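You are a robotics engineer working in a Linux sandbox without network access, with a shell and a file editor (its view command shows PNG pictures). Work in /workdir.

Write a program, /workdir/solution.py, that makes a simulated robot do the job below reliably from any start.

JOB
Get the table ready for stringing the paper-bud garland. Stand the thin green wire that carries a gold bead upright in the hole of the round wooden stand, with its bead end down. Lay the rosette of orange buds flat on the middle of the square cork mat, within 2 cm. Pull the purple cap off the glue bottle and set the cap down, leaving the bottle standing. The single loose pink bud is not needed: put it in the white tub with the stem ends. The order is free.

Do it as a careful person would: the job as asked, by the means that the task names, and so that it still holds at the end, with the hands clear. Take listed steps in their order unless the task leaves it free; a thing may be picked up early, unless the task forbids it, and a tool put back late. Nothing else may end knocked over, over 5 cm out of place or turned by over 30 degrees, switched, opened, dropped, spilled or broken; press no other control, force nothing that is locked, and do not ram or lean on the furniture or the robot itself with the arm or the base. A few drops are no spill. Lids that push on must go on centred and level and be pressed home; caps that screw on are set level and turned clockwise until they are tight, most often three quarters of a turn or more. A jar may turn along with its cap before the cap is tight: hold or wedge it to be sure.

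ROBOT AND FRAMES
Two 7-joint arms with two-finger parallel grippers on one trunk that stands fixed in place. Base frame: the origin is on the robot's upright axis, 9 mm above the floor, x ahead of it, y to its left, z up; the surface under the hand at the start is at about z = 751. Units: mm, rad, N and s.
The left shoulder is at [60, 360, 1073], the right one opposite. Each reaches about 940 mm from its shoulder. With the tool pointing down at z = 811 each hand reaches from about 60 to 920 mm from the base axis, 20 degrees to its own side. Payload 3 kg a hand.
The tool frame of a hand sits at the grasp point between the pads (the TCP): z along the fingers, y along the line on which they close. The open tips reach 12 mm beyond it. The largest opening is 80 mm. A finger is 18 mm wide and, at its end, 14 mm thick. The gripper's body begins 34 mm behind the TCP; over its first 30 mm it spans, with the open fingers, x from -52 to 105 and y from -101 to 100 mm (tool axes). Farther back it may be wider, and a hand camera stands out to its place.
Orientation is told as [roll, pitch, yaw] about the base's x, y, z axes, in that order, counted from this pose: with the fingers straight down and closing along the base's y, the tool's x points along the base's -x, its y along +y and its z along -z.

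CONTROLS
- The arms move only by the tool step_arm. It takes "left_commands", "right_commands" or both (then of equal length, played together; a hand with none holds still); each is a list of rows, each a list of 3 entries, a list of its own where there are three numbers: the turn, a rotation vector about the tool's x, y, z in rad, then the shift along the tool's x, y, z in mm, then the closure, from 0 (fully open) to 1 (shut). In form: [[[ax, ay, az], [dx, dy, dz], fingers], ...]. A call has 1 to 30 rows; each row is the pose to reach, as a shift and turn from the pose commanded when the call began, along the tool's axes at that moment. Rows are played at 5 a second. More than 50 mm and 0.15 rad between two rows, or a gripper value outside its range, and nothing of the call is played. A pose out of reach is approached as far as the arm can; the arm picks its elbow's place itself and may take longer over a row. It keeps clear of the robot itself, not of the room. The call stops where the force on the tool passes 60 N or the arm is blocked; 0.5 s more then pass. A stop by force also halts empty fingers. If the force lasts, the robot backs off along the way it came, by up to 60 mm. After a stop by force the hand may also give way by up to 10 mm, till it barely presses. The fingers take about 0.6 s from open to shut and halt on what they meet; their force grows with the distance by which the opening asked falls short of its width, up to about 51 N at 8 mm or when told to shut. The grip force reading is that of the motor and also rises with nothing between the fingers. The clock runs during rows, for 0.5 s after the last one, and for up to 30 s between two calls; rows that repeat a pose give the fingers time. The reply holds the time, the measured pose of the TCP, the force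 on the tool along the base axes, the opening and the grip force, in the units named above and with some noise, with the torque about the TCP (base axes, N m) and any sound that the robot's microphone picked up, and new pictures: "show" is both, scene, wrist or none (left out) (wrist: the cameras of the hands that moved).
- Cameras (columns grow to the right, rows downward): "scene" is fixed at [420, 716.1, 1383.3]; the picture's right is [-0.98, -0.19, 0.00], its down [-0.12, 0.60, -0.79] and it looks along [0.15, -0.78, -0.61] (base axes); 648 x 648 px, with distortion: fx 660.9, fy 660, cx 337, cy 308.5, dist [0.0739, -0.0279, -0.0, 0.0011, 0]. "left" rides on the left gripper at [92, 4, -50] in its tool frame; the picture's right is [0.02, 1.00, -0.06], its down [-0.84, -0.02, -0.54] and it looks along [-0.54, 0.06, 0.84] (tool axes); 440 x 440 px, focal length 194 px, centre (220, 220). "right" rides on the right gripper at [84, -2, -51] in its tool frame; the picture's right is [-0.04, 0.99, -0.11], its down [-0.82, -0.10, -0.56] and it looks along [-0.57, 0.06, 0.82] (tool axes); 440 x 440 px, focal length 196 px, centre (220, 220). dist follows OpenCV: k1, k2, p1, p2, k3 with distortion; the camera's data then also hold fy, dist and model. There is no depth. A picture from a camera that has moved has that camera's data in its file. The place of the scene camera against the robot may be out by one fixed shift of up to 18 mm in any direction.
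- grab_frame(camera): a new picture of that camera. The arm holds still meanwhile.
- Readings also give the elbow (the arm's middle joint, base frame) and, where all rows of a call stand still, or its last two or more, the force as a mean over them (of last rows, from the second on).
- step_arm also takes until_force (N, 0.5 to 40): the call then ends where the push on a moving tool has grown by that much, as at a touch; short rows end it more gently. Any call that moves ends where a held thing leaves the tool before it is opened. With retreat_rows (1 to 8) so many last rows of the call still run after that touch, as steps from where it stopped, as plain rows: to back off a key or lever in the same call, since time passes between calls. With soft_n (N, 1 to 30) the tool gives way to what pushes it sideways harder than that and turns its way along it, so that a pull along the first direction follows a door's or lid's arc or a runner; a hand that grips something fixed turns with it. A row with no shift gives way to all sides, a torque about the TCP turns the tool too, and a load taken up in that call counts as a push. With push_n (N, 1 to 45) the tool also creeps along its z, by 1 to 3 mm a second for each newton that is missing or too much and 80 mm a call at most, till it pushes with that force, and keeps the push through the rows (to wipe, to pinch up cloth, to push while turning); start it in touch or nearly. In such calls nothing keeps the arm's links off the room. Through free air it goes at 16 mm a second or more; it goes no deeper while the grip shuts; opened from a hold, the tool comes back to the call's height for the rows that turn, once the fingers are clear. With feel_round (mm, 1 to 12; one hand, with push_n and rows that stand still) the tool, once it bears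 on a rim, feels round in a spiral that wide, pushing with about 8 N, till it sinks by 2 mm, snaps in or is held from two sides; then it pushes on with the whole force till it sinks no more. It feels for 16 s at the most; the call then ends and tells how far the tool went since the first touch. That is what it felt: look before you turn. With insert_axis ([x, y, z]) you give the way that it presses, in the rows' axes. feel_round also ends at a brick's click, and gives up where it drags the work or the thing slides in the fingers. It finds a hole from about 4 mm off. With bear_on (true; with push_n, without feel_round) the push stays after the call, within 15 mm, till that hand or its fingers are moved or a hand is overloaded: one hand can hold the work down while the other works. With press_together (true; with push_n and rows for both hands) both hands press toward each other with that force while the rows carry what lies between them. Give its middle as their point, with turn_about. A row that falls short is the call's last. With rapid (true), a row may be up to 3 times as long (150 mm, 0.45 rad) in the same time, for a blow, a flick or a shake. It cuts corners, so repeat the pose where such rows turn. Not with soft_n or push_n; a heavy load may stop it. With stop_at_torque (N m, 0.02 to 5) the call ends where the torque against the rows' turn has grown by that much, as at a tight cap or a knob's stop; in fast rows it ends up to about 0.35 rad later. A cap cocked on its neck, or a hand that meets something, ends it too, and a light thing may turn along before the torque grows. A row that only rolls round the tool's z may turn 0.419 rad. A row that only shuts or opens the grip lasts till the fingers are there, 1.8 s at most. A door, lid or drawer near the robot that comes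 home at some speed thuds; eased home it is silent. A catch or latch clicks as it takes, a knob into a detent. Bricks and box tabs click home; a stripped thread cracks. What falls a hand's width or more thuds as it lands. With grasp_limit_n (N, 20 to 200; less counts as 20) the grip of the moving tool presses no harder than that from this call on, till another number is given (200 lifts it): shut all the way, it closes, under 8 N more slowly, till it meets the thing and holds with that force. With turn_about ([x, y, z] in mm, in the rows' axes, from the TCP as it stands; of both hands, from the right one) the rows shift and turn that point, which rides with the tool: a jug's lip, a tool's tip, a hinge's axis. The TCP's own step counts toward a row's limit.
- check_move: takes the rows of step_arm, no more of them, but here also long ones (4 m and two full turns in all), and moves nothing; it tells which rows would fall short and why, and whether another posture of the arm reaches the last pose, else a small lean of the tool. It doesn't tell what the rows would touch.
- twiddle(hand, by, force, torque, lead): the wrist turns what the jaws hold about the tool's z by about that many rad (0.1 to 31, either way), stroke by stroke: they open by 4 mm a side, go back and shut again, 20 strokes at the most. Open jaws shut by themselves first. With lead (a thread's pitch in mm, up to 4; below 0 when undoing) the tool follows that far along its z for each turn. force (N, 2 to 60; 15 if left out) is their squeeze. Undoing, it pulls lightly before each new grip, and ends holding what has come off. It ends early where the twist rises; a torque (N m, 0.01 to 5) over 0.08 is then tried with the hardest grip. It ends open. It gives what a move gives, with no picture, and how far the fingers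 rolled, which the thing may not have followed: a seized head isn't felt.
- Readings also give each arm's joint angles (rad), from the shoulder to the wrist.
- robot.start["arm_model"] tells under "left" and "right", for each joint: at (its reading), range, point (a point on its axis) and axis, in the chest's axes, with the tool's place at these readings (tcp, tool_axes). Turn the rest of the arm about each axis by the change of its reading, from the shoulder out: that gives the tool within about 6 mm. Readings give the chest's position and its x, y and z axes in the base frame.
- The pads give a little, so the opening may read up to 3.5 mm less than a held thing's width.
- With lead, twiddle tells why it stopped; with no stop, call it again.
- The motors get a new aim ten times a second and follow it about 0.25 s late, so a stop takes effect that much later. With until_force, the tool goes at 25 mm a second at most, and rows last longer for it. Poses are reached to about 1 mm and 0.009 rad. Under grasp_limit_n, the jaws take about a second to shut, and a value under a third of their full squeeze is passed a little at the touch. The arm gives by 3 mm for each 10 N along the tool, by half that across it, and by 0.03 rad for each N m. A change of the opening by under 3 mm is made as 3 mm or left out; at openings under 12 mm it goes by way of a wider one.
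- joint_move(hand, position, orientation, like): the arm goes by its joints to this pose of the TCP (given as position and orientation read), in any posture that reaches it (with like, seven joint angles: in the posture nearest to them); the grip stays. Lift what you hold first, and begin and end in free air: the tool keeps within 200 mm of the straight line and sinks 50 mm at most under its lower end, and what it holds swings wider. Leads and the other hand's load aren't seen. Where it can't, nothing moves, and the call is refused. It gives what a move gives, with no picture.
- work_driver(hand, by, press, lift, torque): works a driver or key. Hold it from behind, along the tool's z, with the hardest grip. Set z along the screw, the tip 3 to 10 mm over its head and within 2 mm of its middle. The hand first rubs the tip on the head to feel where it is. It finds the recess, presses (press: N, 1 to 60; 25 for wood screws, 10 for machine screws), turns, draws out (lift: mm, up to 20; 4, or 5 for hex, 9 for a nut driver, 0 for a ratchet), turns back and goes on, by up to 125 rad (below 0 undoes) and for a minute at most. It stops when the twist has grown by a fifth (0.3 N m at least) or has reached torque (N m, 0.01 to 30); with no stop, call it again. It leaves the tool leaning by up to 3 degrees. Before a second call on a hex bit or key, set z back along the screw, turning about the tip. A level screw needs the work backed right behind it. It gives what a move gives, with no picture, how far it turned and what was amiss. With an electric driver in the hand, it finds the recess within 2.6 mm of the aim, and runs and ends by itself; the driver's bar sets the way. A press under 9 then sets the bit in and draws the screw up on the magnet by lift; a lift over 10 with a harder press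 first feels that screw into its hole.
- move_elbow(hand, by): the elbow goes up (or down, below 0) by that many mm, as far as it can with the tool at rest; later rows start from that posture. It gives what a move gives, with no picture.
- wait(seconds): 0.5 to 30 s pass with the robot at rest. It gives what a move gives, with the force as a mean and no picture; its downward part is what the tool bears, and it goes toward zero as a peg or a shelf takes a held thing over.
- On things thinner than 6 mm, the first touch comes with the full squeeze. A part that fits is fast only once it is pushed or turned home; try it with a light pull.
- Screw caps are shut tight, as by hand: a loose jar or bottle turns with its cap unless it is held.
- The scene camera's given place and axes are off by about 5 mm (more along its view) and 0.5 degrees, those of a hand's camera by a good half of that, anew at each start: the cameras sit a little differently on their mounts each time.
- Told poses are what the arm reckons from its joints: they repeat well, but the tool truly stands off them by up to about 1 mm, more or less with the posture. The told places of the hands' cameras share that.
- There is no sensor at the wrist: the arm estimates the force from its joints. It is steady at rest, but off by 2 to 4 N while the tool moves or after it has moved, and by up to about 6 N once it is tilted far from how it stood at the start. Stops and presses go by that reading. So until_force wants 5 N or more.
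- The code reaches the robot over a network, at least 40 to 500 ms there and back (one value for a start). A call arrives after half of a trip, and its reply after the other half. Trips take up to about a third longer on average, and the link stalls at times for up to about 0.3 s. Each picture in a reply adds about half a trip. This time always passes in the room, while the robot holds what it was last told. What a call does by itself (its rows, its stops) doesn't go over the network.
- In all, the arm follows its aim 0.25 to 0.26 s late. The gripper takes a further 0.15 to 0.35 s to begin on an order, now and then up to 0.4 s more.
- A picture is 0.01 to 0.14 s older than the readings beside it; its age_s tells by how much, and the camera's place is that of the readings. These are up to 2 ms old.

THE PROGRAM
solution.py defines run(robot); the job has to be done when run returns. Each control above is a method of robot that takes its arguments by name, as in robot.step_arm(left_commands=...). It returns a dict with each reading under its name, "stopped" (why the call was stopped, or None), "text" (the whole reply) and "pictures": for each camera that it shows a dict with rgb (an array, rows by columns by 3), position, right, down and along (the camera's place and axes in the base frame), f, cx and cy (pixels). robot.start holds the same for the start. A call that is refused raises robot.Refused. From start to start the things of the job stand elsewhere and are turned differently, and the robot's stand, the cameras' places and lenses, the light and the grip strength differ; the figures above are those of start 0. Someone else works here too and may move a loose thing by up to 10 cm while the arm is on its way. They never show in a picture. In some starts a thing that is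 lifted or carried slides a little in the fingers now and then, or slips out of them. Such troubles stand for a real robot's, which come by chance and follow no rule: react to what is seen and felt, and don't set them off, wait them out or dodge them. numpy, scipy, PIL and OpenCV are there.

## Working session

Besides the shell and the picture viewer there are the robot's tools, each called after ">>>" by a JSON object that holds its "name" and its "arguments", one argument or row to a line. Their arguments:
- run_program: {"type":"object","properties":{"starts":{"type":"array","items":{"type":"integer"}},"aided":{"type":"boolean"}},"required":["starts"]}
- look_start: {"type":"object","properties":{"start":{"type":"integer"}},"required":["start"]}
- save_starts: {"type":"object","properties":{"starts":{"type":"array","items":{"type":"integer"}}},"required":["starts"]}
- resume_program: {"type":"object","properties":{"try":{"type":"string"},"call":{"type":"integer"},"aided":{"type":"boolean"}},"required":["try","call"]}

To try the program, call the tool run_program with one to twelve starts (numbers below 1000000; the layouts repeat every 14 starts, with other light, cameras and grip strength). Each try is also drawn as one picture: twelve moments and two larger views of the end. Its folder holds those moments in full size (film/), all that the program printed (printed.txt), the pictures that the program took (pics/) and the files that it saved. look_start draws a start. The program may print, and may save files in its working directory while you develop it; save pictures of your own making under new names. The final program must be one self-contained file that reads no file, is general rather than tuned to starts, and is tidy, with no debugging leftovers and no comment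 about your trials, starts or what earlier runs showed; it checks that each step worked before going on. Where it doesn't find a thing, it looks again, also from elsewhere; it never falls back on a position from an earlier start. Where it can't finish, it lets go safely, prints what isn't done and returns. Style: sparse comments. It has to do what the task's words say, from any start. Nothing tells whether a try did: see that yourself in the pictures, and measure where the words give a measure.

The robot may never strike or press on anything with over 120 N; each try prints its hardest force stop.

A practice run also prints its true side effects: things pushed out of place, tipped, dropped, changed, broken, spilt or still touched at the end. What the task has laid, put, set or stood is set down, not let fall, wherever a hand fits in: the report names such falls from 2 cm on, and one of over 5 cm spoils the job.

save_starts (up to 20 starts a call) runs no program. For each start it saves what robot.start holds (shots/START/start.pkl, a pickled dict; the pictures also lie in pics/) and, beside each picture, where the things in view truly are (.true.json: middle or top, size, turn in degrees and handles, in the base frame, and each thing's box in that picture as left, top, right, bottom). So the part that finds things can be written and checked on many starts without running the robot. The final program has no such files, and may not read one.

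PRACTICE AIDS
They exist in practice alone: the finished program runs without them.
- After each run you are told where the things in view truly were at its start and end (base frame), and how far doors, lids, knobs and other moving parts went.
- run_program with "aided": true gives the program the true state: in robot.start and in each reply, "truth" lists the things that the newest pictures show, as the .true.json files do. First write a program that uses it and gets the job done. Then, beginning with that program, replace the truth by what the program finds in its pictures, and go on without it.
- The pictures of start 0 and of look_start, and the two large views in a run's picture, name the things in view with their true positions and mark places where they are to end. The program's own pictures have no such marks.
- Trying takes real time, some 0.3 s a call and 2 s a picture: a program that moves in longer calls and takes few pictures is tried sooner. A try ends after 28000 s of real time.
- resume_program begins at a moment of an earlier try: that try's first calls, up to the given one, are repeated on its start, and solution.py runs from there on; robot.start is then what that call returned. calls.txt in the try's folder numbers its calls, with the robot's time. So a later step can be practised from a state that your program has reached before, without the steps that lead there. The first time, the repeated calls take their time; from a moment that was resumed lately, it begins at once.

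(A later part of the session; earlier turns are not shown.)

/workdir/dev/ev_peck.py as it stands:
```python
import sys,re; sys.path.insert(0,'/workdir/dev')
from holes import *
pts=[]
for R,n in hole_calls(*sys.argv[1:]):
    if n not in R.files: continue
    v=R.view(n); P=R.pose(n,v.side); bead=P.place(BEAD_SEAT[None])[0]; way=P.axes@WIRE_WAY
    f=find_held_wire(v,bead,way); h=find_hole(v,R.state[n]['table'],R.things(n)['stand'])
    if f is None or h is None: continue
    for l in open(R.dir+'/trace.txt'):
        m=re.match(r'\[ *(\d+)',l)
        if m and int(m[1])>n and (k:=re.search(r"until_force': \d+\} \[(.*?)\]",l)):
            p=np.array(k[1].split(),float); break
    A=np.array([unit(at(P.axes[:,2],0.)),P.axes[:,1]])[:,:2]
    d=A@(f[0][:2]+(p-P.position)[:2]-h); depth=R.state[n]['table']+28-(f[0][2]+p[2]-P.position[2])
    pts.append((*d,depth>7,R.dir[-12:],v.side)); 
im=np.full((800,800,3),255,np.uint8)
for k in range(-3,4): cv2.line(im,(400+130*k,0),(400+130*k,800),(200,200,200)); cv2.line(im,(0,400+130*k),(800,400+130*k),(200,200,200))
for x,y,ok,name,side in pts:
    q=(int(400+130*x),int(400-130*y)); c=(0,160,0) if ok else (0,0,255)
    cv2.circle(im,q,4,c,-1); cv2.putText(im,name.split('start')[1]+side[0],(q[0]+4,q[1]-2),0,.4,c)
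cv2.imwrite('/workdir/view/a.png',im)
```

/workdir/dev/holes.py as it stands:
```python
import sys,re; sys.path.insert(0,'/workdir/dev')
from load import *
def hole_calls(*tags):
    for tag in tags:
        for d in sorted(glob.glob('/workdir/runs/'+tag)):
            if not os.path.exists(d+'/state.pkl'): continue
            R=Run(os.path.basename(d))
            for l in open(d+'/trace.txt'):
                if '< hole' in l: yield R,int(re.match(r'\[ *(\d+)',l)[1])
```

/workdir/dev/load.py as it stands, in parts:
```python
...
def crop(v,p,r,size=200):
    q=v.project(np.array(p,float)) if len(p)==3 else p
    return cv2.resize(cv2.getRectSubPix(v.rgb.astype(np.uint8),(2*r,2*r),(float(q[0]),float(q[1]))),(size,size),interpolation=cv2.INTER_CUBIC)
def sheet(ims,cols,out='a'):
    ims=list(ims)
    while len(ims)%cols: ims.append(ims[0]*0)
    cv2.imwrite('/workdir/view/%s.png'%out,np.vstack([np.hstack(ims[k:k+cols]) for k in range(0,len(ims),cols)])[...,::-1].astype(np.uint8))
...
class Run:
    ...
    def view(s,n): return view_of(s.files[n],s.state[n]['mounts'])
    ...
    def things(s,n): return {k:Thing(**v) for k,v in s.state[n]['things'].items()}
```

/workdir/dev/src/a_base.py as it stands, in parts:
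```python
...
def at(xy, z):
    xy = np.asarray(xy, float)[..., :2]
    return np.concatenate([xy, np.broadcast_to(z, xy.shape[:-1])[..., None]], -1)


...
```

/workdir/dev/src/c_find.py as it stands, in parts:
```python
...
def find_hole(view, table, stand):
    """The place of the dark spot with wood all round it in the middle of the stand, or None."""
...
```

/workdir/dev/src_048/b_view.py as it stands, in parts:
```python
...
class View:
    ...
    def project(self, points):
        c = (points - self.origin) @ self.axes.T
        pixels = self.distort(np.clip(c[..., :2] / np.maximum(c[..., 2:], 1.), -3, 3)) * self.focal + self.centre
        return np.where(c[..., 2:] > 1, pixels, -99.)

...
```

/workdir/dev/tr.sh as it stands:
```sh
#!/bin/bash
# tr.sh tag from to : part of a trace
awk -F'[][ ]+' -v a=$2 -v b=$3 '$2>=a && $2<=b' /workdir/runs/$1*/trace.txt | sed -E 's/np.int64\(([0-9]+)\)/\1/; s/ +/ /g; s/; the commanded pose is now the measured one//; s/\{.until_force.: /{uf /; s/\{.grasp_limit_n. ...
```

>>> {"name": "run_program", "arguments": {
  "starts": [125,126,127,128,129,130,131,132,133,134,135,136],
  "aided": true
}}

```text
start 125: the program ran to its end; ended at 369 s after 228 calls; force stops 0; side effects: none; picture: runs/051_start125/film.png
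truly, at the start (base frame, mm): garland wire middle [302.0, -11.0, 772.0], turned -79.0 degrees; wire stand middle [516.0, -205.0, 782.0], turned 60.0 degrees; bud rosette middle [345.0, -230.0, 772.0], turned 97.0 degrees; cork mat top [506.0, -81.0, 774.0], turned -92.0 degrees; glue bottle middle [807.0, -136.0, 830.0], turned -83.0 degrees; dyed paper bud middle [507.0, 204.0, 770.0], turned -50.0 degrees; white tub middle [541.0, 100.0, 784.0], turned -69.0 degrees; medium-stemmed paper bud middle [592.0, 242.0, 775.0], turned 59.0 degrees; long-stemmed paper bud middle [611.0, 225.0, 775.0], turned -15.0 degrees; medium-stemmed paper bud middle [615.0, 232.0, 775.0], turned -35.0 degrees; short-stemmed paper bud middle [633.0, 187.0, 776.0], turned -109.0 degrees; short-stemmed paper bud middle [654.0, 191.0, 775.0], turned -21.0 degrees; short-stemmed paper bud middle [654.0, 182.0, 776.0], turned 151.0 degrees; medium-stemmed paper bud middle [632.0, 276.0, 775.0], turned 72.0 degrees; short-stemmed paper bud middle [675.0, 184.0, 777.0], turned -9.0 degrees; long-stemmed paper bud middle [617.0, 289.0, 775.0], turned 132.0 degrees
truly, at the end (base frame, mm): garland wire middle [466.0, -238.0, 842.0], turned 56.0 degrees; wire stand middle [466.0, -239.0, 782.0], turned 60.0 degrees; bud rosette middle [505.0, -81.0, 778.0], turned 105.0 degrees; cork mat top [506.0, -81.0, 774.0], turned -92.0 degrees; glue bottle middle [809.0, -137.0, 830.0], turned -82.0 degrees; dyed paper bud middle [546.0, 90.0, 771.0], turned -70.0 degrees; white tub middle [542.0, 100.0, 784.0], turned -69.0 degrees; steel dish middle [504.0, 451.0, 782.0], turned -91.0 degrees; awl middle [470.0, -387.0, 775.0], turned -38.0 degrees; punch button middle [652.0, 523.0, 812.0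], slid to -0.0 (shut 0.0, open 8.0); disc punch middle [666.0, 523.0, 788.0], turned -91.0 degrees; medium-stemmed paper bud middle [604.0, 314.0, 775.0], turned -41.0 degrees; long-stemmed paper bud middle [614.0, 340.0, 776.0], turned -163.0 degrees; long-stemmed paper bud middle [613.0, 335.0, 776.0], turned -176.0 degrees; long-stemmed paper bud middle [635.0, 347.0, 775.0], turned -111.0 degrees; medium-stemmed paper bud middle [629.0, 324.0, 782.0], turned -121.0 degrees
truly, parts that move: desk fan vanes turns from 0 (shut) to 180 (open) degrees: 0 at the start, 0 to 0 on the way, 0 at the end; punch button slides from 0 (shut) to 8 (open) mm: -0 at the start, -0 to -0 on the way, -0 at the end; desk fan speed dial turns from 0 (shut) to 120 (open) degrees: 0 at the start, 0 to 0 on the way, 0 at the end
[228] The table is ready.

start 126: the program ran to its end; ended at 836 s after 424 calls; force stops 0; side effects: none; picture: runs/051_start126/film.png
truly, at the start (base frame, mm): garland wire middle [477.0, 67.0, 755.0], turned -72.0 degrees; wire stand middle [920.0, -62.0, 765.0], turned 115.0 degrees; bud rosette middle [568.0, -70.0, 755.0], turned -78.0 degrees; cork mat top [670.0, -25.0, 757.0], turned -91.0 degrees; glue bottle middle [809.0, -97.0, 813.0], turned 62.0 degrees; dyed paper bud middle [493.0, 314.0, 754.0], turned -68.0 degrees; white tub middle [713.0, 153.0, 767.0], turned -98.0 degrees; glue cap middle [809.0, -97.0, 867.0], turned 62.0 degrees; awl middle [618.0, -356.0, 758.0], turned -92.0 degrees; medium-stemmed paper bud middle [769.0, 307.0, 759.0], turned 57.0 degrees; long-stemmed paper bud middle [788.0, 290.0, 758.0], turned -17.0 degrees; medium-stemmed paper bud middle [792.0, 297.0, 759.0], turned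 -37.0 degrees; bud rosette middle [829.0, -200.0, 759.0], turned -92.0 degrees; medium-stemmed paper bud middle [787.0, 352.0, 759.0], turned -72.0 degrees; bud rosette middle [827.0, -266.0, 759.0], turned -75.0 degrees; short-stemmed paper bud middle [809.0, 251.0, 759.0], turned -111.0 degrees
truly, at the end (base frame, mm): garland wire middle [912.0, -90.0, 826.0], turned 115.0 degrees; wire stand middle [911.0, -91.0, 765.0], turned 111.0 degrees; bud rosette middle [671.0, -23.0, 761.0], turned -91.0 degrees; cork mat top [670.0, -25.0, 757.0], turned -91.0 degrees; glue bottle middle [808.0, -96.0, 813.0], turned 62.0 degrees; dyed paper bud middle [719.0, 144.0, 755.0], turned -67.0 degrees; white tub middle [713.0, 153.0, 767.0], turned -98.0 degrees; awl middle [618.0, -356.0, 758.0], turned -92.0 degrees; steel dish middle [686.0, 518.0, 764.0], turned -92.0 degrees; glue cap middle [500.0, -221.0, 763.0], turned 62.0 degrees
truly, parts that move: desk fan vanes turns from 0 (shut) to 180 (open) degrees: 0 at the start, 0 to 0 on the way, 0 at the end; desk fan speed dial turns from 0 (shut) to 120 (open) degrees: 0 at the start, 0 to 0 on the way, 0 at the end
[252] Could not stand the wire in its hole: the wire has slipped in the fingers.
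[299] Could not stand the wire in its hole: the wire has slipped in the fingers.
[334] Could not stand the wire in its hole: the right hand stopped in row 5 (right hand): the held thing left the tool.
[424] The table is ready.

start 127: the program ran to its end; ended at 431 s after 220 calls; force stops 0; side effects: none; picture: runs/051_start127/film.png
truly, at the start (base frame, mm): garland wire middle [426.0, 105.0, 768.0], turned -102.0 degrees; wire stand middle [857.0, 15.0, 778.0], turned -86.0 degrees; bud rosette middle [391.0, -43.0, 768.0], turned 36.0 degrees; cork mat top [612.0, 15.0, 770.0], turned -79.0 degrees; glue bottle middle [749.0, -305.0, 826.0], turned 161.0 degrees; dyed paper bud middle [428.0, 307.0, 767.0], turned -49.0 degrees; white tub middle [639.0, 212.0, 780.0], turned -80.0 degrees; glue cap middle [749.0, -305.0, 880.0], turned 161.0 degrees; awl middle [588.0, -311.0, 772.0], turned -89.0 degrees; desk fan vanes middle [938.0, -260.0, 955.0], turned to 0.0 degrees (shut 0.0, open 180.0); bud rosette middle [792.0, -209.0, 772.0], turned -72.0 degrees; bud rosette middle [790.0, -143.0, 772.0], turned -89.0 degrees; steel tray middle [820.0, -175.0, 771.0], turned -89.0 degrees; medium-stemmed paper bud middle [700.0, 360.0, 772.0], turned 61.0 degrees; long-stemmed paper bud middle [719.0, 344.0, 772.0], turned -13.0 degrees; cork mat middle [612.0, 15.0, 767.0], turned -76.0 degrees
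truly, at the end (base frame, mm): garland wire middle [858.0, 16.0, 839.0], turned 59.0 degrees; wire stand middle [858.0, 15.0, 778.0], turned -86.0 degrees; bud rosette middle [613.0, 15.0, 774.0], turned 14.0 degrees; cork mat top [613.0, 15.0, 770.0], turned -79.0 degrees; glue bottle middle [749.0, -304.0, 826.0], turned 160.0 degrees; dyed paper bud middle [640.0, 201.0, 768.0], turned -80.0 degrees; white tub middle [639.0, 212.0, 780.0], turned -80.0 degrees; awl middle [588.0, -311.0, 772.0], turned -89.0 degrees; medium-stemmed paper bud middle [709.0, 433.0, 772.0], turned -39.0 degrees
truly, parts that move: desk fan vanes turns from 0 (shut) to 180 (open) degrees: 0 at the start, 0 to 0 on the way, 0 at the end; thread drawer slides from 0 (shut) to 300 (open) mm: 0 at the start, 0 to 0 on the way, 0 at the end; desk fan speed dial turns from 0 (shut) to 120 (open) degrees: 0 at the start, 0 to 0 on the way, 0 at the end
[220] The table is ready.

start 128: the program ran to its end; ended at 445 s after 269 calls; force stops 0; side effects: none; picture: runs/051_start128/film.png
truly, at the start (base frame, mm): garland wire middle [465.0, 61.0, 771.0], turned -105.0 degrees; wire stand middle [912.0, -39.0, 780.0], turned 3.0 degrees; bud rosette middle [372.0, -15.0, 771.0], turned 68.0 degrees; cork mat top [672.0, -60.0, 772.0], turned -114.0 degrees; glue bottle middle [717.0, -254.0, 828.0], turned -129.0 degrees; dyed paper bud middle [598.0, 368.0, 769.0], turned 126.0 degrees; white tub middle [729.0, 119.0, 782.0], turned -86.0 degrees; glue cap middle [717.0, -254.0, 882.0], turned -129.0 degrees; awl middle [639.0, -397.0, 774.0], turned -148.0 degrees; medium-stemmed paper bud middle [766.0, 272.0, 774.0], turned 55.0 degrees; long-stemmed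 paper bud middle [785.0, 254.0, 774.0], turned -19.0 degrees; cork mat middle [672.0, -60.0, 769.0], turned -111.0 degrees; medium-stemmed paper bud middle [789.0, 260.0, 774.0], turned -39.0 degrees; short-stemmed paper bud middle [804.0, 214.0, 775.0], turned -113.0 degrees; medium-stemmed paper bud middle [785.0, 315.0, 774.0], turned -74.0 degrees; short-stemmed paper bud middle [825.0, 217.0, 774.0], turned -24.0 degrees
truly, at the end (base frame, mm): garland wire middle [909.0, -59.0, 841.0], turned 142.0 degrees; wire stand middle [908.0, -59.0, 780.0], turned 7.0 degrees; bud rosette middle [673.0, -59.0, 777.0], turned 37.0 degrees; cork mat top [672.0, -60.0, 772.0], turned -114.0 degrees; glue bottle middle [715.0, -257.0, 828.0], turned -124.0 degrees; dyed paper bud middle [722.0, 131.0, 770.0], turned 127.0 degrees; white tub middle [729.0, 119.0, 782.0], turned -86.0 degrees; awl middle [640.0, -398.0, 774.0], turned -149.0 degrees; steel dish middle [691.0, 485.0, 779.0], turned -94.0 degrees; glue cap middle [500.0, -217.0, 778.0], turned -171.0 degrees
truly, parts that move: desk fan vanes turns from 0 (shut) to 180 (open) degrees: 0 at the start, 0 to 0 on the way, 0 at the end; thread drawer slides from 0 (shut) to 300 (open) mm: 0 at the start, 0 to 0 on the way, 0 at the end; paper drawer slides from 0 (shut) to 300 (open) mm: 57.4 at the start, 57.4 to 57.4 on the way, 57.4 at the end; desk fan speed dial turns from 0 (shut) to 120 (open) degrees: 0 at the start, 0 to 0 on the way, 0 at the end
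[269] The table is ready.

start 129: the program ran to its end; ended at 600 s after 342 calls; force stops 0; side effects: none; picture: runs/051_start129/film.png
truly, at the start (base frame, mm): garland wire middle [456.0, 92.0, 769.0], turned -104.0 degrees; wire stand middle [825.0, -27.0, 779.0], turned 11.0 degrees; bud rosette middle [592.0, -114.0, 769.0], turned 45.0 degrees; cork mat top [670.0, 22.0, 771.0], turned -95.0 degrees; glue bottle middle [672.0, -166.0, 827.0], turned -162.0 degrees; dyed paper bud middle [496.0, 396.0, 767.0], turned 109.0 degrees; white tub middle [699.0, 212.0, 781.0], turned -82.0 degrees; glue cap middle [672.0, -166.0, 880.0], turned -162.0 degrees; awl middle [660.0, -308.0, 772.0], turned -85.0 degrees; cork mat middle [670.0, 22.0, 768.0], turned -92.0 degrees; medium-stemmed paper bud middle [725.0, 369.0, 772.0], turned 65.0 degrees; long-stemmed paper bud middle [746.0, 355.0, 772.0], turned -9.0 degrees; medium-stemmed paper bud middle [749.0, 362.0, 772.0], turned -29.0 degrees; medium-stemmed paper bud middle [736.0, 416.0, 772.0], turned -65.0 degrees; short-stemmed paper bud middle [771.0, 319.0, 773.0], turned -103.0 degrees; medium-stemmed paper bud middle [730.0, 443.0, 772.0], turned -35.0 degrees
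truly, at the end (base frame, mm): garland wire middle [826.0, -28.0, 839.0], turned 28.0 degrees; wire stand middle [826.0, -28.0, 779.0], turned 11.0 degrees; bud rosette middle [668.0, 22.0, 775.0], turned 57.0 degrees; cork mat top [670.0, 22.0, 771.0], turned -95.0 degrees; glue bottle middle [673.0, -166.0, 827.0], turned -162.0 degrees; dyed paper bud middle [690.0, 224.0, 768.0], turned 124.0 degrees; white tub middle [699.0, 212.0, 781.0], turned -82.0 degrees; steel dish middle [615.0, 568.0, 777.0], turned -85.0 degrees
truly, parts that move: desk fan vanes turns from 0 (shut) to 180 (open) degrees: 0 at the start, 0 to 0 on the way, 0 at the end; desk fan speed dial turns from 0 (shut) to 120 (open) degrees: 0 at the start, 0 to 0 on the way, 0 at the end
[276] Could not stand the wire in its hole: the wire does not find the hole.
[342] The table is ready.

start 130: the program ran to its end; ended at 353 s after 228 calls; force stops 0; side effects: none; picture: runs/051_start130/film.png
truly, at the start (base frame, mm): garland wire middle [486.0, 52.0, 770.0], turned -86.0 degrees; wire stand middle [915.0, 20.0, 780.0], turned -117.0 degrees; bud rosette middle [449.0, -54.0, 770.0], turned 6.0 degrees; cork mat top [690.0, -24.0, 772.0], turned -98.0 degrees; glue bottle middle [643.0, -230.0, 828.0], turned 83.0 degrees; dyed paper bud middle [601.0, 242.0, 769.0], turned -126.0 degrees; white tub middle [713.0, 152.0, 782.0], turned -90.0 degrees; glue cap middle [643.0, -230.0, 882.0], turned 83.0 degrees; awl middle [661.0, -370.0, 774.0], turned -88.0 degrees; white card disc middle [740.0, 59.0, 767.0], turned -71.0 degrees; cork mat middle [690.0, -24.0, 769.0], turned -95.0 degrees; medium-stemmed paper bud middle [762.0, 302.0, 774.0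], turned 62.0 degrees; long-stemmed paper bud middle [782.0, 287.0, 774.0], turned -12.0 degrees; white card disc middle [782.0, 90.0, 767.0], turned -88.0 degrees; medium-stemmed paper bud middle [786.0, 294.0, 774.0], turned -32.0 degrees; short-stemmed paper bud middle [806.0, 250.0, 774.0], turned -106.0 degrees
truly, at the end (base frame, mm): garland wire middle [907.0, 50.0, 841.0], turned 55.0 degrees; wire stand middle [907.0, 50.0, 780.0], turned -114.0 degrees; bud rosette middle [690.0, -23.0, 776.0], turned 8.0 degrees; cork mat top [690.0, -24.0, 772.0], turned -98.0 degrees; glue bottle middle [644.0, -230.0, 828.0], turned 83.0 degrees; dyed paper bud middle [701.0, 145.0, 770.0], turned -151.0 degrees; white tub middle [713.0, 152.0, 782.0], turned -90.0 degrees; steel dish middle [663.0, 506.0, 780.0], turned -88.0 degrees; awl middle [661.0, -370.0, 774.0], turned -88.0 degrees
truly, parts that move: desk fan vanes turns from 0 (shut) to 180 (open) degrees: 0 at the start, 0 to 0 on the way, 0 at the end; desk fan speed dial turns from 0 (shut) to 120 (open) degrees: 0 at the start, 0 to 0 on the way, 0 at the end
[228] The table is ready.

start 131: the program ran to its end; ended at 721 s after 463 calls; force stops 0; side effects: none; picture: runs/051_start131/film.png
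truly, at the start (base frame, mm): garland wire middle [402.0, 131.0, 772.0], turned -84.0 degrees; wire stand middle [585.0, -78.0, 782.0], turned -19.0 degrees; bud rosette middle [356.0, 35.0, 772.0], turned 160.0 degrees; cork mat top [617.0, 85.0, 774.0], turned -73.0 degrees; glue bottle middle [493.0, -19.0, 830.0], turned -78.0 degrees; dyed paper bud middle [522.0, 290.0, 770.0], turned -30.0 degrees; white tub middle [649.0, 270.0, 784.0], turned -87.0 degrees; glue cap middle [493.0, -19.0, 884.0], turned -78.0 degrees; awl middle [550.0, -246.0, 775.0], turned -88.0 degrees; bud rosette middle [798.0, -141.0, 776.0], turned -67.0 degrees; bud rosette middle [791.0, -75.0, 776.0], turned -84.0 degrees; desk fan vanes middle [948.0, -179.0, 959.0], turned to 0.0 degrees (shut 0.0, open 180.0); steel tray middle [824.0, -105.0, 775.0], turned -84.0 degrees; bud rosette middle [850.0, -70.0, 776.0], turned -50.0 degrees; cork mat middle [617.0, 85.0, 771.0], turned -70.0 degrees; desk fan speed dial middle [940.0, -174.0, 815.0], turned to 0.0 degrees (shut 0.0, open 120.0)
truly, at the end (base frame, mm): garland wire middle [585.0, -77.0, 843.0], turned -129.0 degrees; wire stand middle [585.0, -77.0, 782.0], turned -19.0 degrees; bud rosette middle [617.0, 85.0, 778.0], turned 170.0 degrees; cork mat top [617.0, 84.0, 774.0], turned -73.0 degrees; glue bottle middle [493.0, -20.0, 830.0], turned -78.0 degrees; dyed paper bud middle [658.0, 274.0, 772.0], turned 32.0 degrees; white tub middle [648.0, 269.0, 784.0], turned -87.0 degrees; medium-stemmed paper bud middle [665.0, 511.0, 776.0], turned -15.0 degrees; glue cap middle [460.0, -222.0, 780.0], turned -80.0 degrees; medium-stemmed paper bud middle [681.0, 489.0, 776.0], turned -44.0 degrees; medium-stemmed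 paper bud middle [683.0, 508.0, 775.0], turned -32.0 degrees; medium-stemmed paper bud middle [690.0, 512.0, 775.0], turned -36.0 degrees; long-stemmed paper bud middle [697.0, 544.0, 780.0], turned 34.0 degrees; medium-stemmed paper bud middle [686.0, 441.0, 775.0], turned 85.0 degrees; medium-stemmed paper bud middle [697.0, 530.0, 776.0], turned 10.0 degrees; long-stemmed paper bud middle [688.0, 494.0, 775.0], turned 159.0 degrees
truly, parts that move: desk fan vanes turns from 0 (shut) to 180 (open) degrees: 0 at the start, 0 to 0 on the way, 0 at the end; desk fan speed dial turns from 0 (shut) to 120 (open) degrees: 0 at the start, 0 to 0 on the way, 0 at the end; thread drawer slides from 0 (shut) to 300 (open) mm: 36.1 at the start, 36.1 to 36.1 on the way, 36.1 at the end
[62] Could not lay the rosette on the mat: the left hand stopped in row 6 (left hand): the held thing left the tool.
[94] Could not lay the rosette on the mat: the rosette did not come up with the fingers.
[347] Could not stand the wire in its hole: the wire does not find the hole.
[463] The table is ready.

start 132: the program ran to its end; ended at 447 s after 251 calls; force stops 0; side effects: none; picture: runs/051_start132/film.png
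truly, at the start (base frame, mm): garland wire middle [397.0, 49.0, 759.0], turned -74.0 degrees; wire stand middle [686.0, -168.0, 769.0], turned -90.0 degrees; bud rosette middle [448.0, -36.0, 759.0], turned -100.0 degrees; cork mat top [620.0, -48.0, 761.0], turned -107.0 degrees; glue bottle middle [704.0, -327.0, 817.0], turned -87.0 degrees; dyed paper bud middle [526.0, 229.0, 757.0], turned -129.0 degrees; white tub middle [651.0, 140.0, 771.0], turned -83.0 degrees; glue cap middle [704.0, -327.0, 870.0], turned -87.0 degrees; awl middle [644.0, -368.0, 762.0], turned -92.0 degrees; cork mat middle [620.0, -48.0, 758.0], turned -104.0 degrees; white card disc middle [702.0, 46.0, 755.0], turned -123.0 degrees; white card disc middle [709.0, 32.0, 755.0], turned -116.0 degrees; printed card disc middle [730.0, 103.0, 755.0], turned -76.0 degrees; white card disc middle [708.0, 21.0, 756.0], turned -116.0 degrees; printed card disc middle [710.0, 17.0, 757.0], turned -116.0 degrees; white card disc middle [712.0, 20.0, 756.0], turned -116.0 degrees
truly, at the end (base frame, mm): garland wire middle [685.0, -168.0, 829.0], turned -4.0 degrees; wire stand middle [685.0, -168.0, 769.0], turned -90.0 degrees; bud rosette middle [620.0, -49.0, 765.0], turned -120.0 degrees; cork mat top [620.0, -48.0, 761.0], turned -107.0 degrees; glue bottle middle [705.0, -330.0, 817.0], turned -87.0 degrees; dyed paper bud middle [640.0, 132.0, 758.0], turned -140.0 degrees; white tub middle [651.0, 140.0, 771.0], turned -83.0 degrees; steel dish middle [589.0, 504.0, 769.0], turned -88.0 degrees; glue cap middle [460.0, -237.0, 767.0], turned -85.0 degrees; awl middle [643.0, -368.0, 762.0], turned -91.0 degrees; punch button middle [734.0, 584.0, 799.0], slid to -0.0 (shut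 0.0, open 8.0)
truly, parts that move: desk fan vanes turns from 0 (shut) to 180 (open) degrees: 0 at the start, 0 to 0 on the way, 0 at the end; punch button slides from 0 (shut) to 8 (open) mm: -0 at the start, -0 to -0 on the way, -0 at the end; desk fan speed dial turns from 0 (shut) to 120 (open) degrees: 0 at the start, 0 to 0 on the way, 0 at the end
[251] The table is ready.

start 133: the program ran to its end; ended at 340 s after 199 calls; force stops 0; side effects: none; picture: runs/051_start133/film.png
truly, at the start (base frame, mm): garland wire middle [348.0, -32.0, 770.0], turned -99.0 degrees; wire stand middle [793.0, -48.0, 780.0], turned 8.0 degrees; bud rosette middle [403.0, -100.0, 770.0], turned -151.0 degrees; cork mat top [561.0, -119.0, 772.0], turned -74.0 degrees; glue bottle middle [469.0, -207.0, 828.0], turned 87.0 degrees; dyed paper bud middle [451.0, 141.0, 768.0], turned -69.0 degrees; white tub middle [575.0, 59.0, 782.0], turned -66.0 degrees; glue cap middle [469.0, -207.0, 881.0], turned 87.0 degrees; awl middle [472.0, -432.0, 773.0], turned -35.0 degrees; cork mat middle [561.0, -119.0, 769.0], turned -71.0 degrees; medium-stemmed paper bud middle [626.0, 264.0, 774.0], turned 10.0 degrees; medium-stemmed paper bud middle [650.0, 250.0, 774.0], turned -19.0 degrees; medium-stemmed paper bud middle [675.0, 209.0, 773.0], turned 110.0 degrees; medium-stemmed paper bud middle [643.0, 268.0, 773.0], turned -7.0 degrees; medium-stemmed paper bud middle [634.0, 290.0, 780.0], turned -69.0 degrees; long-stemmed paper bud middle [616.0, 284.0, 774.0], turned -124.0 degrees
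truly, at the end (base frame, mm): garland wire middle [792.0, -48.0, 840.0], turned 20.0 degrees; wire stand middle [793.0, -49.0, 780.0], turned 8.0 degrees; bud rosette middle [560.0, -119.0, 776.0], turned 62.0 degrees; cork mat top [561.0, -119.0, 772.0], turned -74.0 degrees; glue bottle middle [469.0, -207.0, 828.0], turned 87.0 degrees; dyed paper bud middle [579.0, 50.0, 770.0], turned -66.0 degrees; white tub middle [574.0, 59.0, 782.0], turned -66.0 degrees; awl middle [472.0, -432.0, 773.0], turned -35.0 degrees; steel dish middle [496.0, 417.0, 779.0], turned -58.0 degrees; printed card strip middle [515.0, 578.0, 766.0], turned -82.0 degrees; punch button middle [642.0, 512.0, 810.0], slid to -0.0 (shut 0.0, open 8.0); disc punch middle [657.0, 513.0, 786.0], turned -86.0 degrees; medium-stemmed paper bud middle [626.0, 352.0, 774.0], turned -109.0 degrees; stem tape roll middle [643.0, 613.0, 772.0], turned -86.0 degrees; medium-stemmed paper bud middle [629.0, 347.0, 773.0], turned -125.0 degrees; medium-stemmed paper bud middle [643.0, 352.0, 778.0], turned 30.0 degrees
truly, parts that move: desk fan vanes turns from 0 (shut) to 180 (open) degrees: 0 at the start, 0 to 0 on the way, 0 at the end; punch button slides from 0 (shut) to 8 (open) mm: -0 at the start, -0 to -0 on the way, -0 at the end; thread drawer slides from 0 (shut) to 300 (open) mm: 28 at the start, 28 to 28 on the way, 28 at the end
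[199] The table is ready.

start 134: the program ran to its end; ended at 365 s after 181 calls; force stops 0; side effects: none; picture: runs/051_start134/film.png
truly, at the start (base frame, mm): garland wire middle [353.0, 48.0, 770.0], turned -102.0 degrees; wire stand middle [892.0, 59.0, 780.0], turned -121.0 degrees; bud rosette middle [381.0, 126.0, 770.0], turned -54.0 degrees; cork mat top [573.0, -63.0, 772.0], turned -111.0 degrees; glue bottle middle [562.0, -259.0, 828.0], turned 0.0 degrees; dyed paper bud middle [409.0, 233.0, 768.0], turned -37.0 degrees; white tub middle [627.0, 129.0, 782.0], turned -92.0 degrees; glue cap middle [562.0, -259.0, 881.0], turned 0.0 degrees; short-stemmed paper bud middle [685.0, 246.0, 774.0], turned 83.0 degrees; short-stemmed paper bud middle [680.0, 253.0, 775.0], turned -47.0 degrees; short-stemmed paper bud middle [663.0, 264.0, 774.0], turned 113.0 degrees; long-stemmed paper bud middle [723.0, 218.0, 773.0], turned -21.0 degrees; long-stemmed paper bud middle [725.0, 223.0, 773.0], turned -38.0 degrees; short-stemmed paper bud middle [668.0, 271.0, 773.0], turned -59.0 degrees; short-stemmed paper bud middle [690.0, 266.0, 774.0], turned -125.0 degrees; long-stemmed paper bud middle [730.0, 240.0, 773.0], turned -8.0 degrees
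truly, at the end (base frame, mm): garland wire middle [893.0, 58.0, 840.0], turned 55.0 degrees; wire stand middle [892.0, 59.0, 780.0], turned -121.0 degrees; bud rosette middle [574.0, -64.0, 776.0], turned -35.0 degrees; cork mat top [574.0, -63.0, 772.0], turned -111.0 degrees; glue bottle middle [561.0, -260.0, 828.0], turned 0.0 degrees; dyed paper bud middle [632.0, 117.0, 771.0], turned -67.0 degrees; white tub middle [627.0, 129.0, 782.0], turned -92.0 degrees; awl middle [496.0, -387.0, 773.0], turned -93.0 degrees; steel dish middle [583.0, 485.0, 779.0], turned -93.0 degrees; printed card strip middle [617.0, 634.0, 766.0], turned -89.0 degrees; paper drawer middle [418.0, 545.0, 662.0], slid to 59.7 (shut 0.0, open 300.0); medium-stemmed paper bud middle [651.0, 350.0, 773.0], turned 20.0 degrees; long-stemmed paper bud middle [656.0, 325.0, 773.0], turned -54.0 degrees; punch button middle [734.0, 552.0, 810.0], slid to -0.0 (shut 0.0, open 8.0); medium-stemmed paper bud middle [663.0, 328.0, 773.0], turned -74.0 degrees
truly, parts that move: desk fan vanes turns from 0 (shut) to 180 (open) degrees: 0 at the start, 0 to 0 on the way, 0 at the end; paper drawer slides from 0 (shut) to 300 (open) mm: 59.7 at the start, 59.7 to 59.7 on the way, 59.7 at the end; punch button slides from 0 (shut) to 8 (open) mm: -0 at the start, -0 to -0 on the way, -0 at the end; desk fan speed dial turns from 0 (shut) to 120 (open) degrees: 0 at the start, 0 to 0 on the way, 0 at the end
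[181] The table is ready.

start 135: the program ran to its end; ended at 376 s after 226 calls; force stops 0; side effects: none; picture: runs/051_start135/film.png
truly, at the start (base frame, mm): garland wire middle [455.0, 17.0, 764.0], turned -107.0 degrees; wire stand middle [604.0, -267.0, 774.0], turned -1.0 degrees; bud rosette middle [420.0, -132.0, 764.0], turned -96.0 degrees; cork mat top [630.0, -95.0, 766.0], turned -99.0 degrees; glue bottle middle [520.0, -74.0, 822.0], turned 98.0 degrees; dyed paper bud middle [553.0, 314.0, 763.0], turned 89.0 degrees; white tub middle [675.0, 89.0, 776.0], turned -70.0 degrees; glue cap middle [520.0, -74.0, 876.0], turned 98.0 degrees; awl middle [562.0, -418.0, 767.0], turned -95.0 degrees; medium-stemmed paper bud middle [751.0, 236.0, 768.0], turned 54.0 degrees; medium-stemmed paper bud middle [771.0, 279.0, 768.0], turned -75.0 degrees; long-stemmed paper bud middle [769.0, 217.0, 767.0], turned -20.0 degrees; medium-stemmed paper bud middle [773.0, 224.0, 768.0], turned -40.0 degrees; medium-stemmed paper bud middle [794.0, 266.0, 768.0], turned 67.0 degrees; steel dish middle [680.0, 451.0, 773.0], turned -95.0 degrees; short-stemmed paper bud middle [787.0, 178.0, 768.0], turned -114.0 degrees
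truly, at the end (base frame, mm): garland wire middle [605.0, -268.0, 835.0], turned 10.0 degrees; wire stand middle [605.0, -268.0, 774.0], turned -1.0 degrees; bud rosette middle [629.0, -95.0, 770.0], turned 53.0 degrees; cork mat top [630.0, -95.0, 766.0], turned -99.0 degrees; glue bottle middle [524.0, -75.0, 822.0], turned 97.0 degrees; dyed paper bud middle [682.0, 97.0, 764.0], turned 51.0 degrees; white tub middle [675.0, 89.0, 776.0], turned -70.0 degrees; awl middle [562.0, -418.0, 767.0], turned -95.0 degrees; steel dish middle [680.0, 451.0, 773.0], turned -95.0 degrees
truly, parts that move: desk fan vanes turns from 0 (shut) to 180 (open) degrees: 0 at the start, 0 to 0 on the way, 0 at the end; thread drawer slides from 0 (shut) to 300 (open) mm: 0 at the start, 0 to 0 on the way, 0 at the end
[226] The table is ready.

start 136: the program ran to its end; ended at 291 s after 174 calls; force stops 0; side effects: none; picture: runs/051_start136/film.png
truly, at the start (base frame, mm): garland wire middle [479.0, 90.0, 772.0], turned -83.0 degrees; wire stand middle [938.0, 143.0, 782.0], turned 125.0 degrees; bud rosette middle [586.0, 7.0, 772.0], turned 89.0 degrees; cork mat top [687.0, 11.0, 774.0], turned -99.0 degrees; glue bottle middle [612.0, -124.0, 830.0], turned -11.0 degrees; dyed paper bud middle [568.0, 226.0, 771.0], turned 120.0 degrees; white tub middle [709.0, 190.0, 784.0], turned -74.0 degrees; glue cap middle [612.0, -124.0, 884.0], turned -11.0 degrees; awl middle [657.0, -317.0, 775.0], turned -86.0 degrees; medium-stemmed paper bud middle [735.0, 359.0, 776.0], turned 64.0 degrees; long-stemmed paper bud middle [756.0, 344.0, 775.0], turned -11.0 degrees; medium-stemmed paper bud middle [759.0, 350.0, 776.0], turned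 -30.0 degrees; medium-stemmed paper bud middle [748.0, 405.0, 776.0], turned -66.0 degrees; medium-stemmed paper bud middle [742.0, 431.0, 776.0], turned -36.0 degrees; long-stemmed paper bud middle [756.0, 407.0, 775.0], turned 137.0 degrees; cork mat middle [687.0, 11.0, 771.0], turned -96.0 degrees
truly, at the end (base frame, mm): garland wire middle [938.0, 142.0, 843.0], turned 53.0 degrees; wire stand middle [938.0, 143.0, 782.0], turned 125.0 degrees; bud rosette middle [686.0, 12.0, 778.0], turned 66.0 degrees; cork mat top [687.0, 11.0, 774.0], turned -99.0 degrees; glue bottle middle [612.0, -124.0, 830.0], turned -11.0 degrees; dyed paper bud middle [700.0, 200.0, 772.0], turned 134.0 degrees; white tub middle [709.0, 190.0, 784.0], turned -74.0 degrees; steel dish middle [630.0, 559.0, 782.0], turned -86.0 degrees
truly, parts that move: desk fan vanes turns from 0 (shut) to 180 (open) degrees: 0 at the start, 0 to 0 on the way, 0 at the end
[174] The table is ready.
```

```bash
cd /workdir && python dev/pecks.py '051*'; cat dev/pecks.py; grep "truth stand" runs/051_start125/trace.txt | awk '{print $1,$2,$5,$6,$7}' | uniq -f2 | awk '{x=$3; gsub(/[\[,]/,"",x); if ((x-p)^2>9) print; p=x}' | head; python dev/ev_peck.py '051*' '050*'
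```

```text
051_start125 [2 1] t1 z-13
051_start126 [5 4] t4 z2 | [6 4] t4 z2 | [7 6] t5 z2 | [6 5] t5 z2 | [7 6] t6 z2 | [0 1] t1 z-14
051_start127 [ 4 -1] t4 z-13
051_start128 [0 0] t1 z-13
051_start129 [ 7 -4] t0 z2 | [ 9 -4] t1 z2 | [ 9 -4] t1 z2 | [ 8 -4] t1 z2 | [ 6 -5] t1 z2 | [ 7 -4] t1 z2 | [ 11 -13] t1 z2 | [11 -5] t1 z2 | [3 0] t1 z2 | [ 9 -2] t1 z2 | [1 1] t1 z2 | [ 7 -1] t1 z2 | [ 7 -8] t1 z2 | [  8 -12] t2 z2 | [  9 -12] t2 z2 | [ 7 -7] t1 z2 | [  9 -10] t2 z2 | [ 2 -3] t2 z2 | [10 -6] t2 z2 | [ 2 -1] t1 z-13
051_start130 [1 0] t0 z-13
051_start131 [-7  4] t0 z2 | [1 1] t0 z1 | [1 2] t0 z2 | [-7  4] t0 z2 | [-12   8] t0 z1 | [-15  13] t0 z1 | [-14  13] t0 z2 | [-13  14] t1 z1 | [-12  15] t0 z2 | [-14  16] t0 z2 | [-15  16] t0 z1 | [-16  16] t0 z2 | [-17  15] t0 z2 | [-17  14] t0 z1 | [-18  13] t1 z2 | [-15  13] t1 z1 | [-15  12] t0 z1 | [-13  13] t1 z1 | [-12  14] t0 z2 | [-4  6] t4 z1 | [-3  6] t5 z2 | [-4  8] t5 z2 | [-5  7] t5 z2 | [-6  7] t5 z2 | [-5  6] t6 z-13
051_start132 [ 0 -2] t2 z-4 | [ 2 -3] t3 z2 | [ 1 -2] t3 z2 | [ 0 -1] t2 z2 | [-1 -2] t2 z-14
051_start133 [ 1 -2] t1 z3 | [ 2 -1] t0 z3 | [1 0] t0 z3 | [0 0] t0 z-13
051_start134 [ 2 -2] t2 z-13
051_start135 [ 1 -4] t3 z-13
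051_start136 [1 0] t1 z-13
import re,sys,glob,numpy as np
np.set_printoptions(precision=1,suppress=True)
for tag in sys.argv[1:]:
  for d in sorted(glob.glob('/workdir/runs/'+tag)):
    on=False; stand=wire=None; out=[]
    for l in open(d+'/trace.txt'):
        if m:=re.search(r'truth stand (\[.*?\])',l): stand=np.array(eval(m[1]))
        if m:=re.search(r'truth wire (\[.*?\]) \S+ (\d+)',l): wire=np.array(eval(m[1])); tilt=int(m[2])
        if '< hole' in l: on=True
        if '>>' in l: on=False
        if on and (m:=re.search(r"until_force': \d+\} \[(.*?)\]",l)):
            p=np.array(m[1].split(),float); out.append('%s t%d z%.0f'%((wire-stand)[:2].astype(int),tilt,p[2]-stand[2]-14-26))
    print(d[-12:],' | '.join(out))
[182 359] [466.0, -239.0, 782.0]
```

View /workdir/view/a.png

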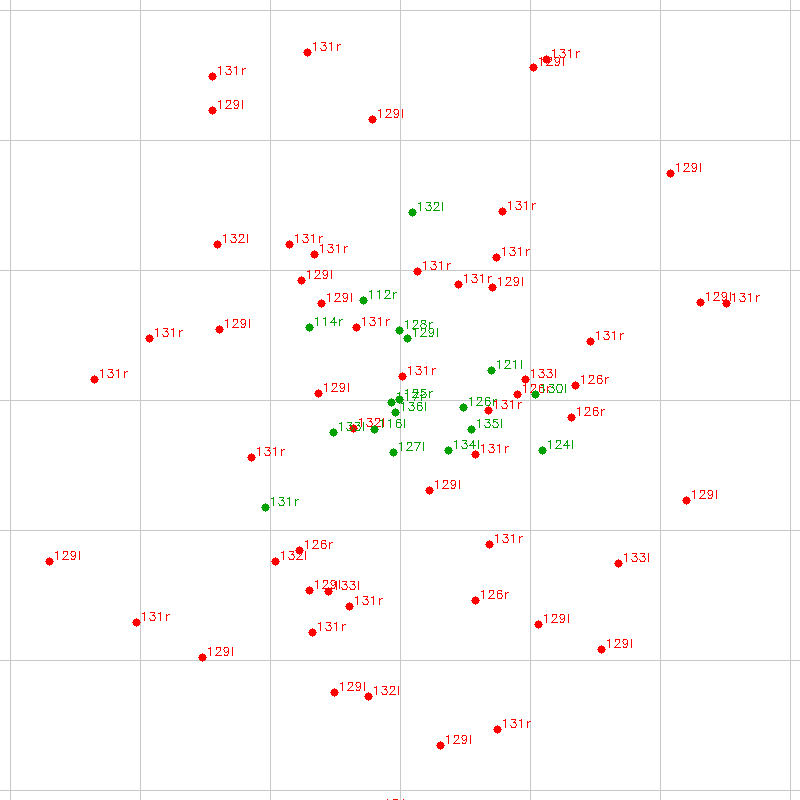

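```bash
cd /workdir && cat > /tmp/t.py <<'E'
import sys; sys.path.insert(0,'/workdir/dev')
from holes import *
ims=[]; c=Counter()
for R,n in hole_calls('051_start129','051_start131','051_start126'):
    c[R.dir]+=1
    if c[R.dir]>8 or n not in R.files: continue
    v=R.view(n); S=R.state[n]; st=R.things(n)['stand']; z=S['table']+28
    h=find_hole(v,S['table'],st); t=np.array(S['truth']['stand'][0][:2])
    q=v.project(at(t,z)); im=crop(v,q,50,300)
    for p,col in ((h,(255,0,0)),(st.xy,(255,255,0))):
        if p is not None: cv2.circle(im,tuple(np.int32((v.project(at(p,z))-q)*3+150).tolist()),9,col,1)
    cv2.putText(im,'%s %d'%(R.dir[-3:],n),(3,14),0,.5,(255,255,255)); ims.append(im)
sheet(ims,5)
E
python /tmp/t.py; dev/tr.sh 051_start125 176 190 150
```

```text
176 r 5 [ 445. -209. 834.4] gap 11.4 19.2 F [ 0.9 -0.5 0. ] 
176 truth wire [452.0, -214.0, 876.0] 56.0 0 inhand [41.7 -0.6 -7.8]
177 < holds right 1.0 (0.0s)
177 < hole [ 465.2 -238.9]
178 r 4 [ 459.2 -233.7 836.6] gap 11.4 18.9 F [ 0.8 -0.7 -0.1] 
178 truth wire [466.0, -239.0, 878.0] 56.0 0 inhand [41.6 -0.2 -7.7]
179 r 3 [ 458.9 -232.5 834.3] gap 11.4 19.3 F [1.2 0.6 0. ] 
179 truth wire [466.0, -238.0, 876.0] 56.0 0 inhand [42. -0.2 -7.5]
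180 r 3 [ 459.7 -233.1 836.2] gap 11.4 18.9 F [-0.1 0.1 -0.3] 
180 truth wire [467.0, -239.0, 878.0] 56.0 0 inhand [42.2 -0.1 -7.2]
181 r 3 [ 459.5 -232.6 834. ] gap 11.4 19.7 F [ 1. -0.5 0.1] 
181 truth wire [467.0, -238.0, 876.0] 56.0 1 inhand [42.3 -0.4 -7.6]
182 r 29 {uf 5} [ 459.3 -232.9 808.8] gap 11.4 18.9 F [ 1.1 -0.6 1. ] TOUCH
182 truth wire [466.0, -238.0, 851.0] 56.0 1 inhand [42.2 -0.2 -8.4]
182 truth stand [466.0, -239.0, 782.0] 60.0 0 
183 < holds right 1.0 (0.0s)
184 r 2 [ 459. -232.2 809.8] gap 11.4 19.3 F [ 0. -1. 0.3] 
184 truth wire [466.0, -237.0, 852.0] 56.0 1 inhand [42.2 -0.6 -8.3]
185 r 5 [ 459. -232.3 809.8] gap 32.5 0.0 F [ 0. -1. 0.3] 
185 truth wire [466.0, -238.0, 842.0] 56.0 0 
186 r 6 [ 427.1 -206.3 827.1] gap 32.5 0.0 F [ 1.4 -1.1 -0.7] 
188 r 4 [ 395.1 -179.8 844.4] gap 32.5 0.0 F [ 1. -1.5 -0.6] 
189 r 6 [ 395.2 -180. 918.1] gap 32.5 0.1 F [ 0.1 -1.4 -1.2] 
189 >> survey
190 r 2 [ 395.2 -179.8 918. ] gap 79.7 0.1 F [ 0.1 -1.3 -1.2] 
```

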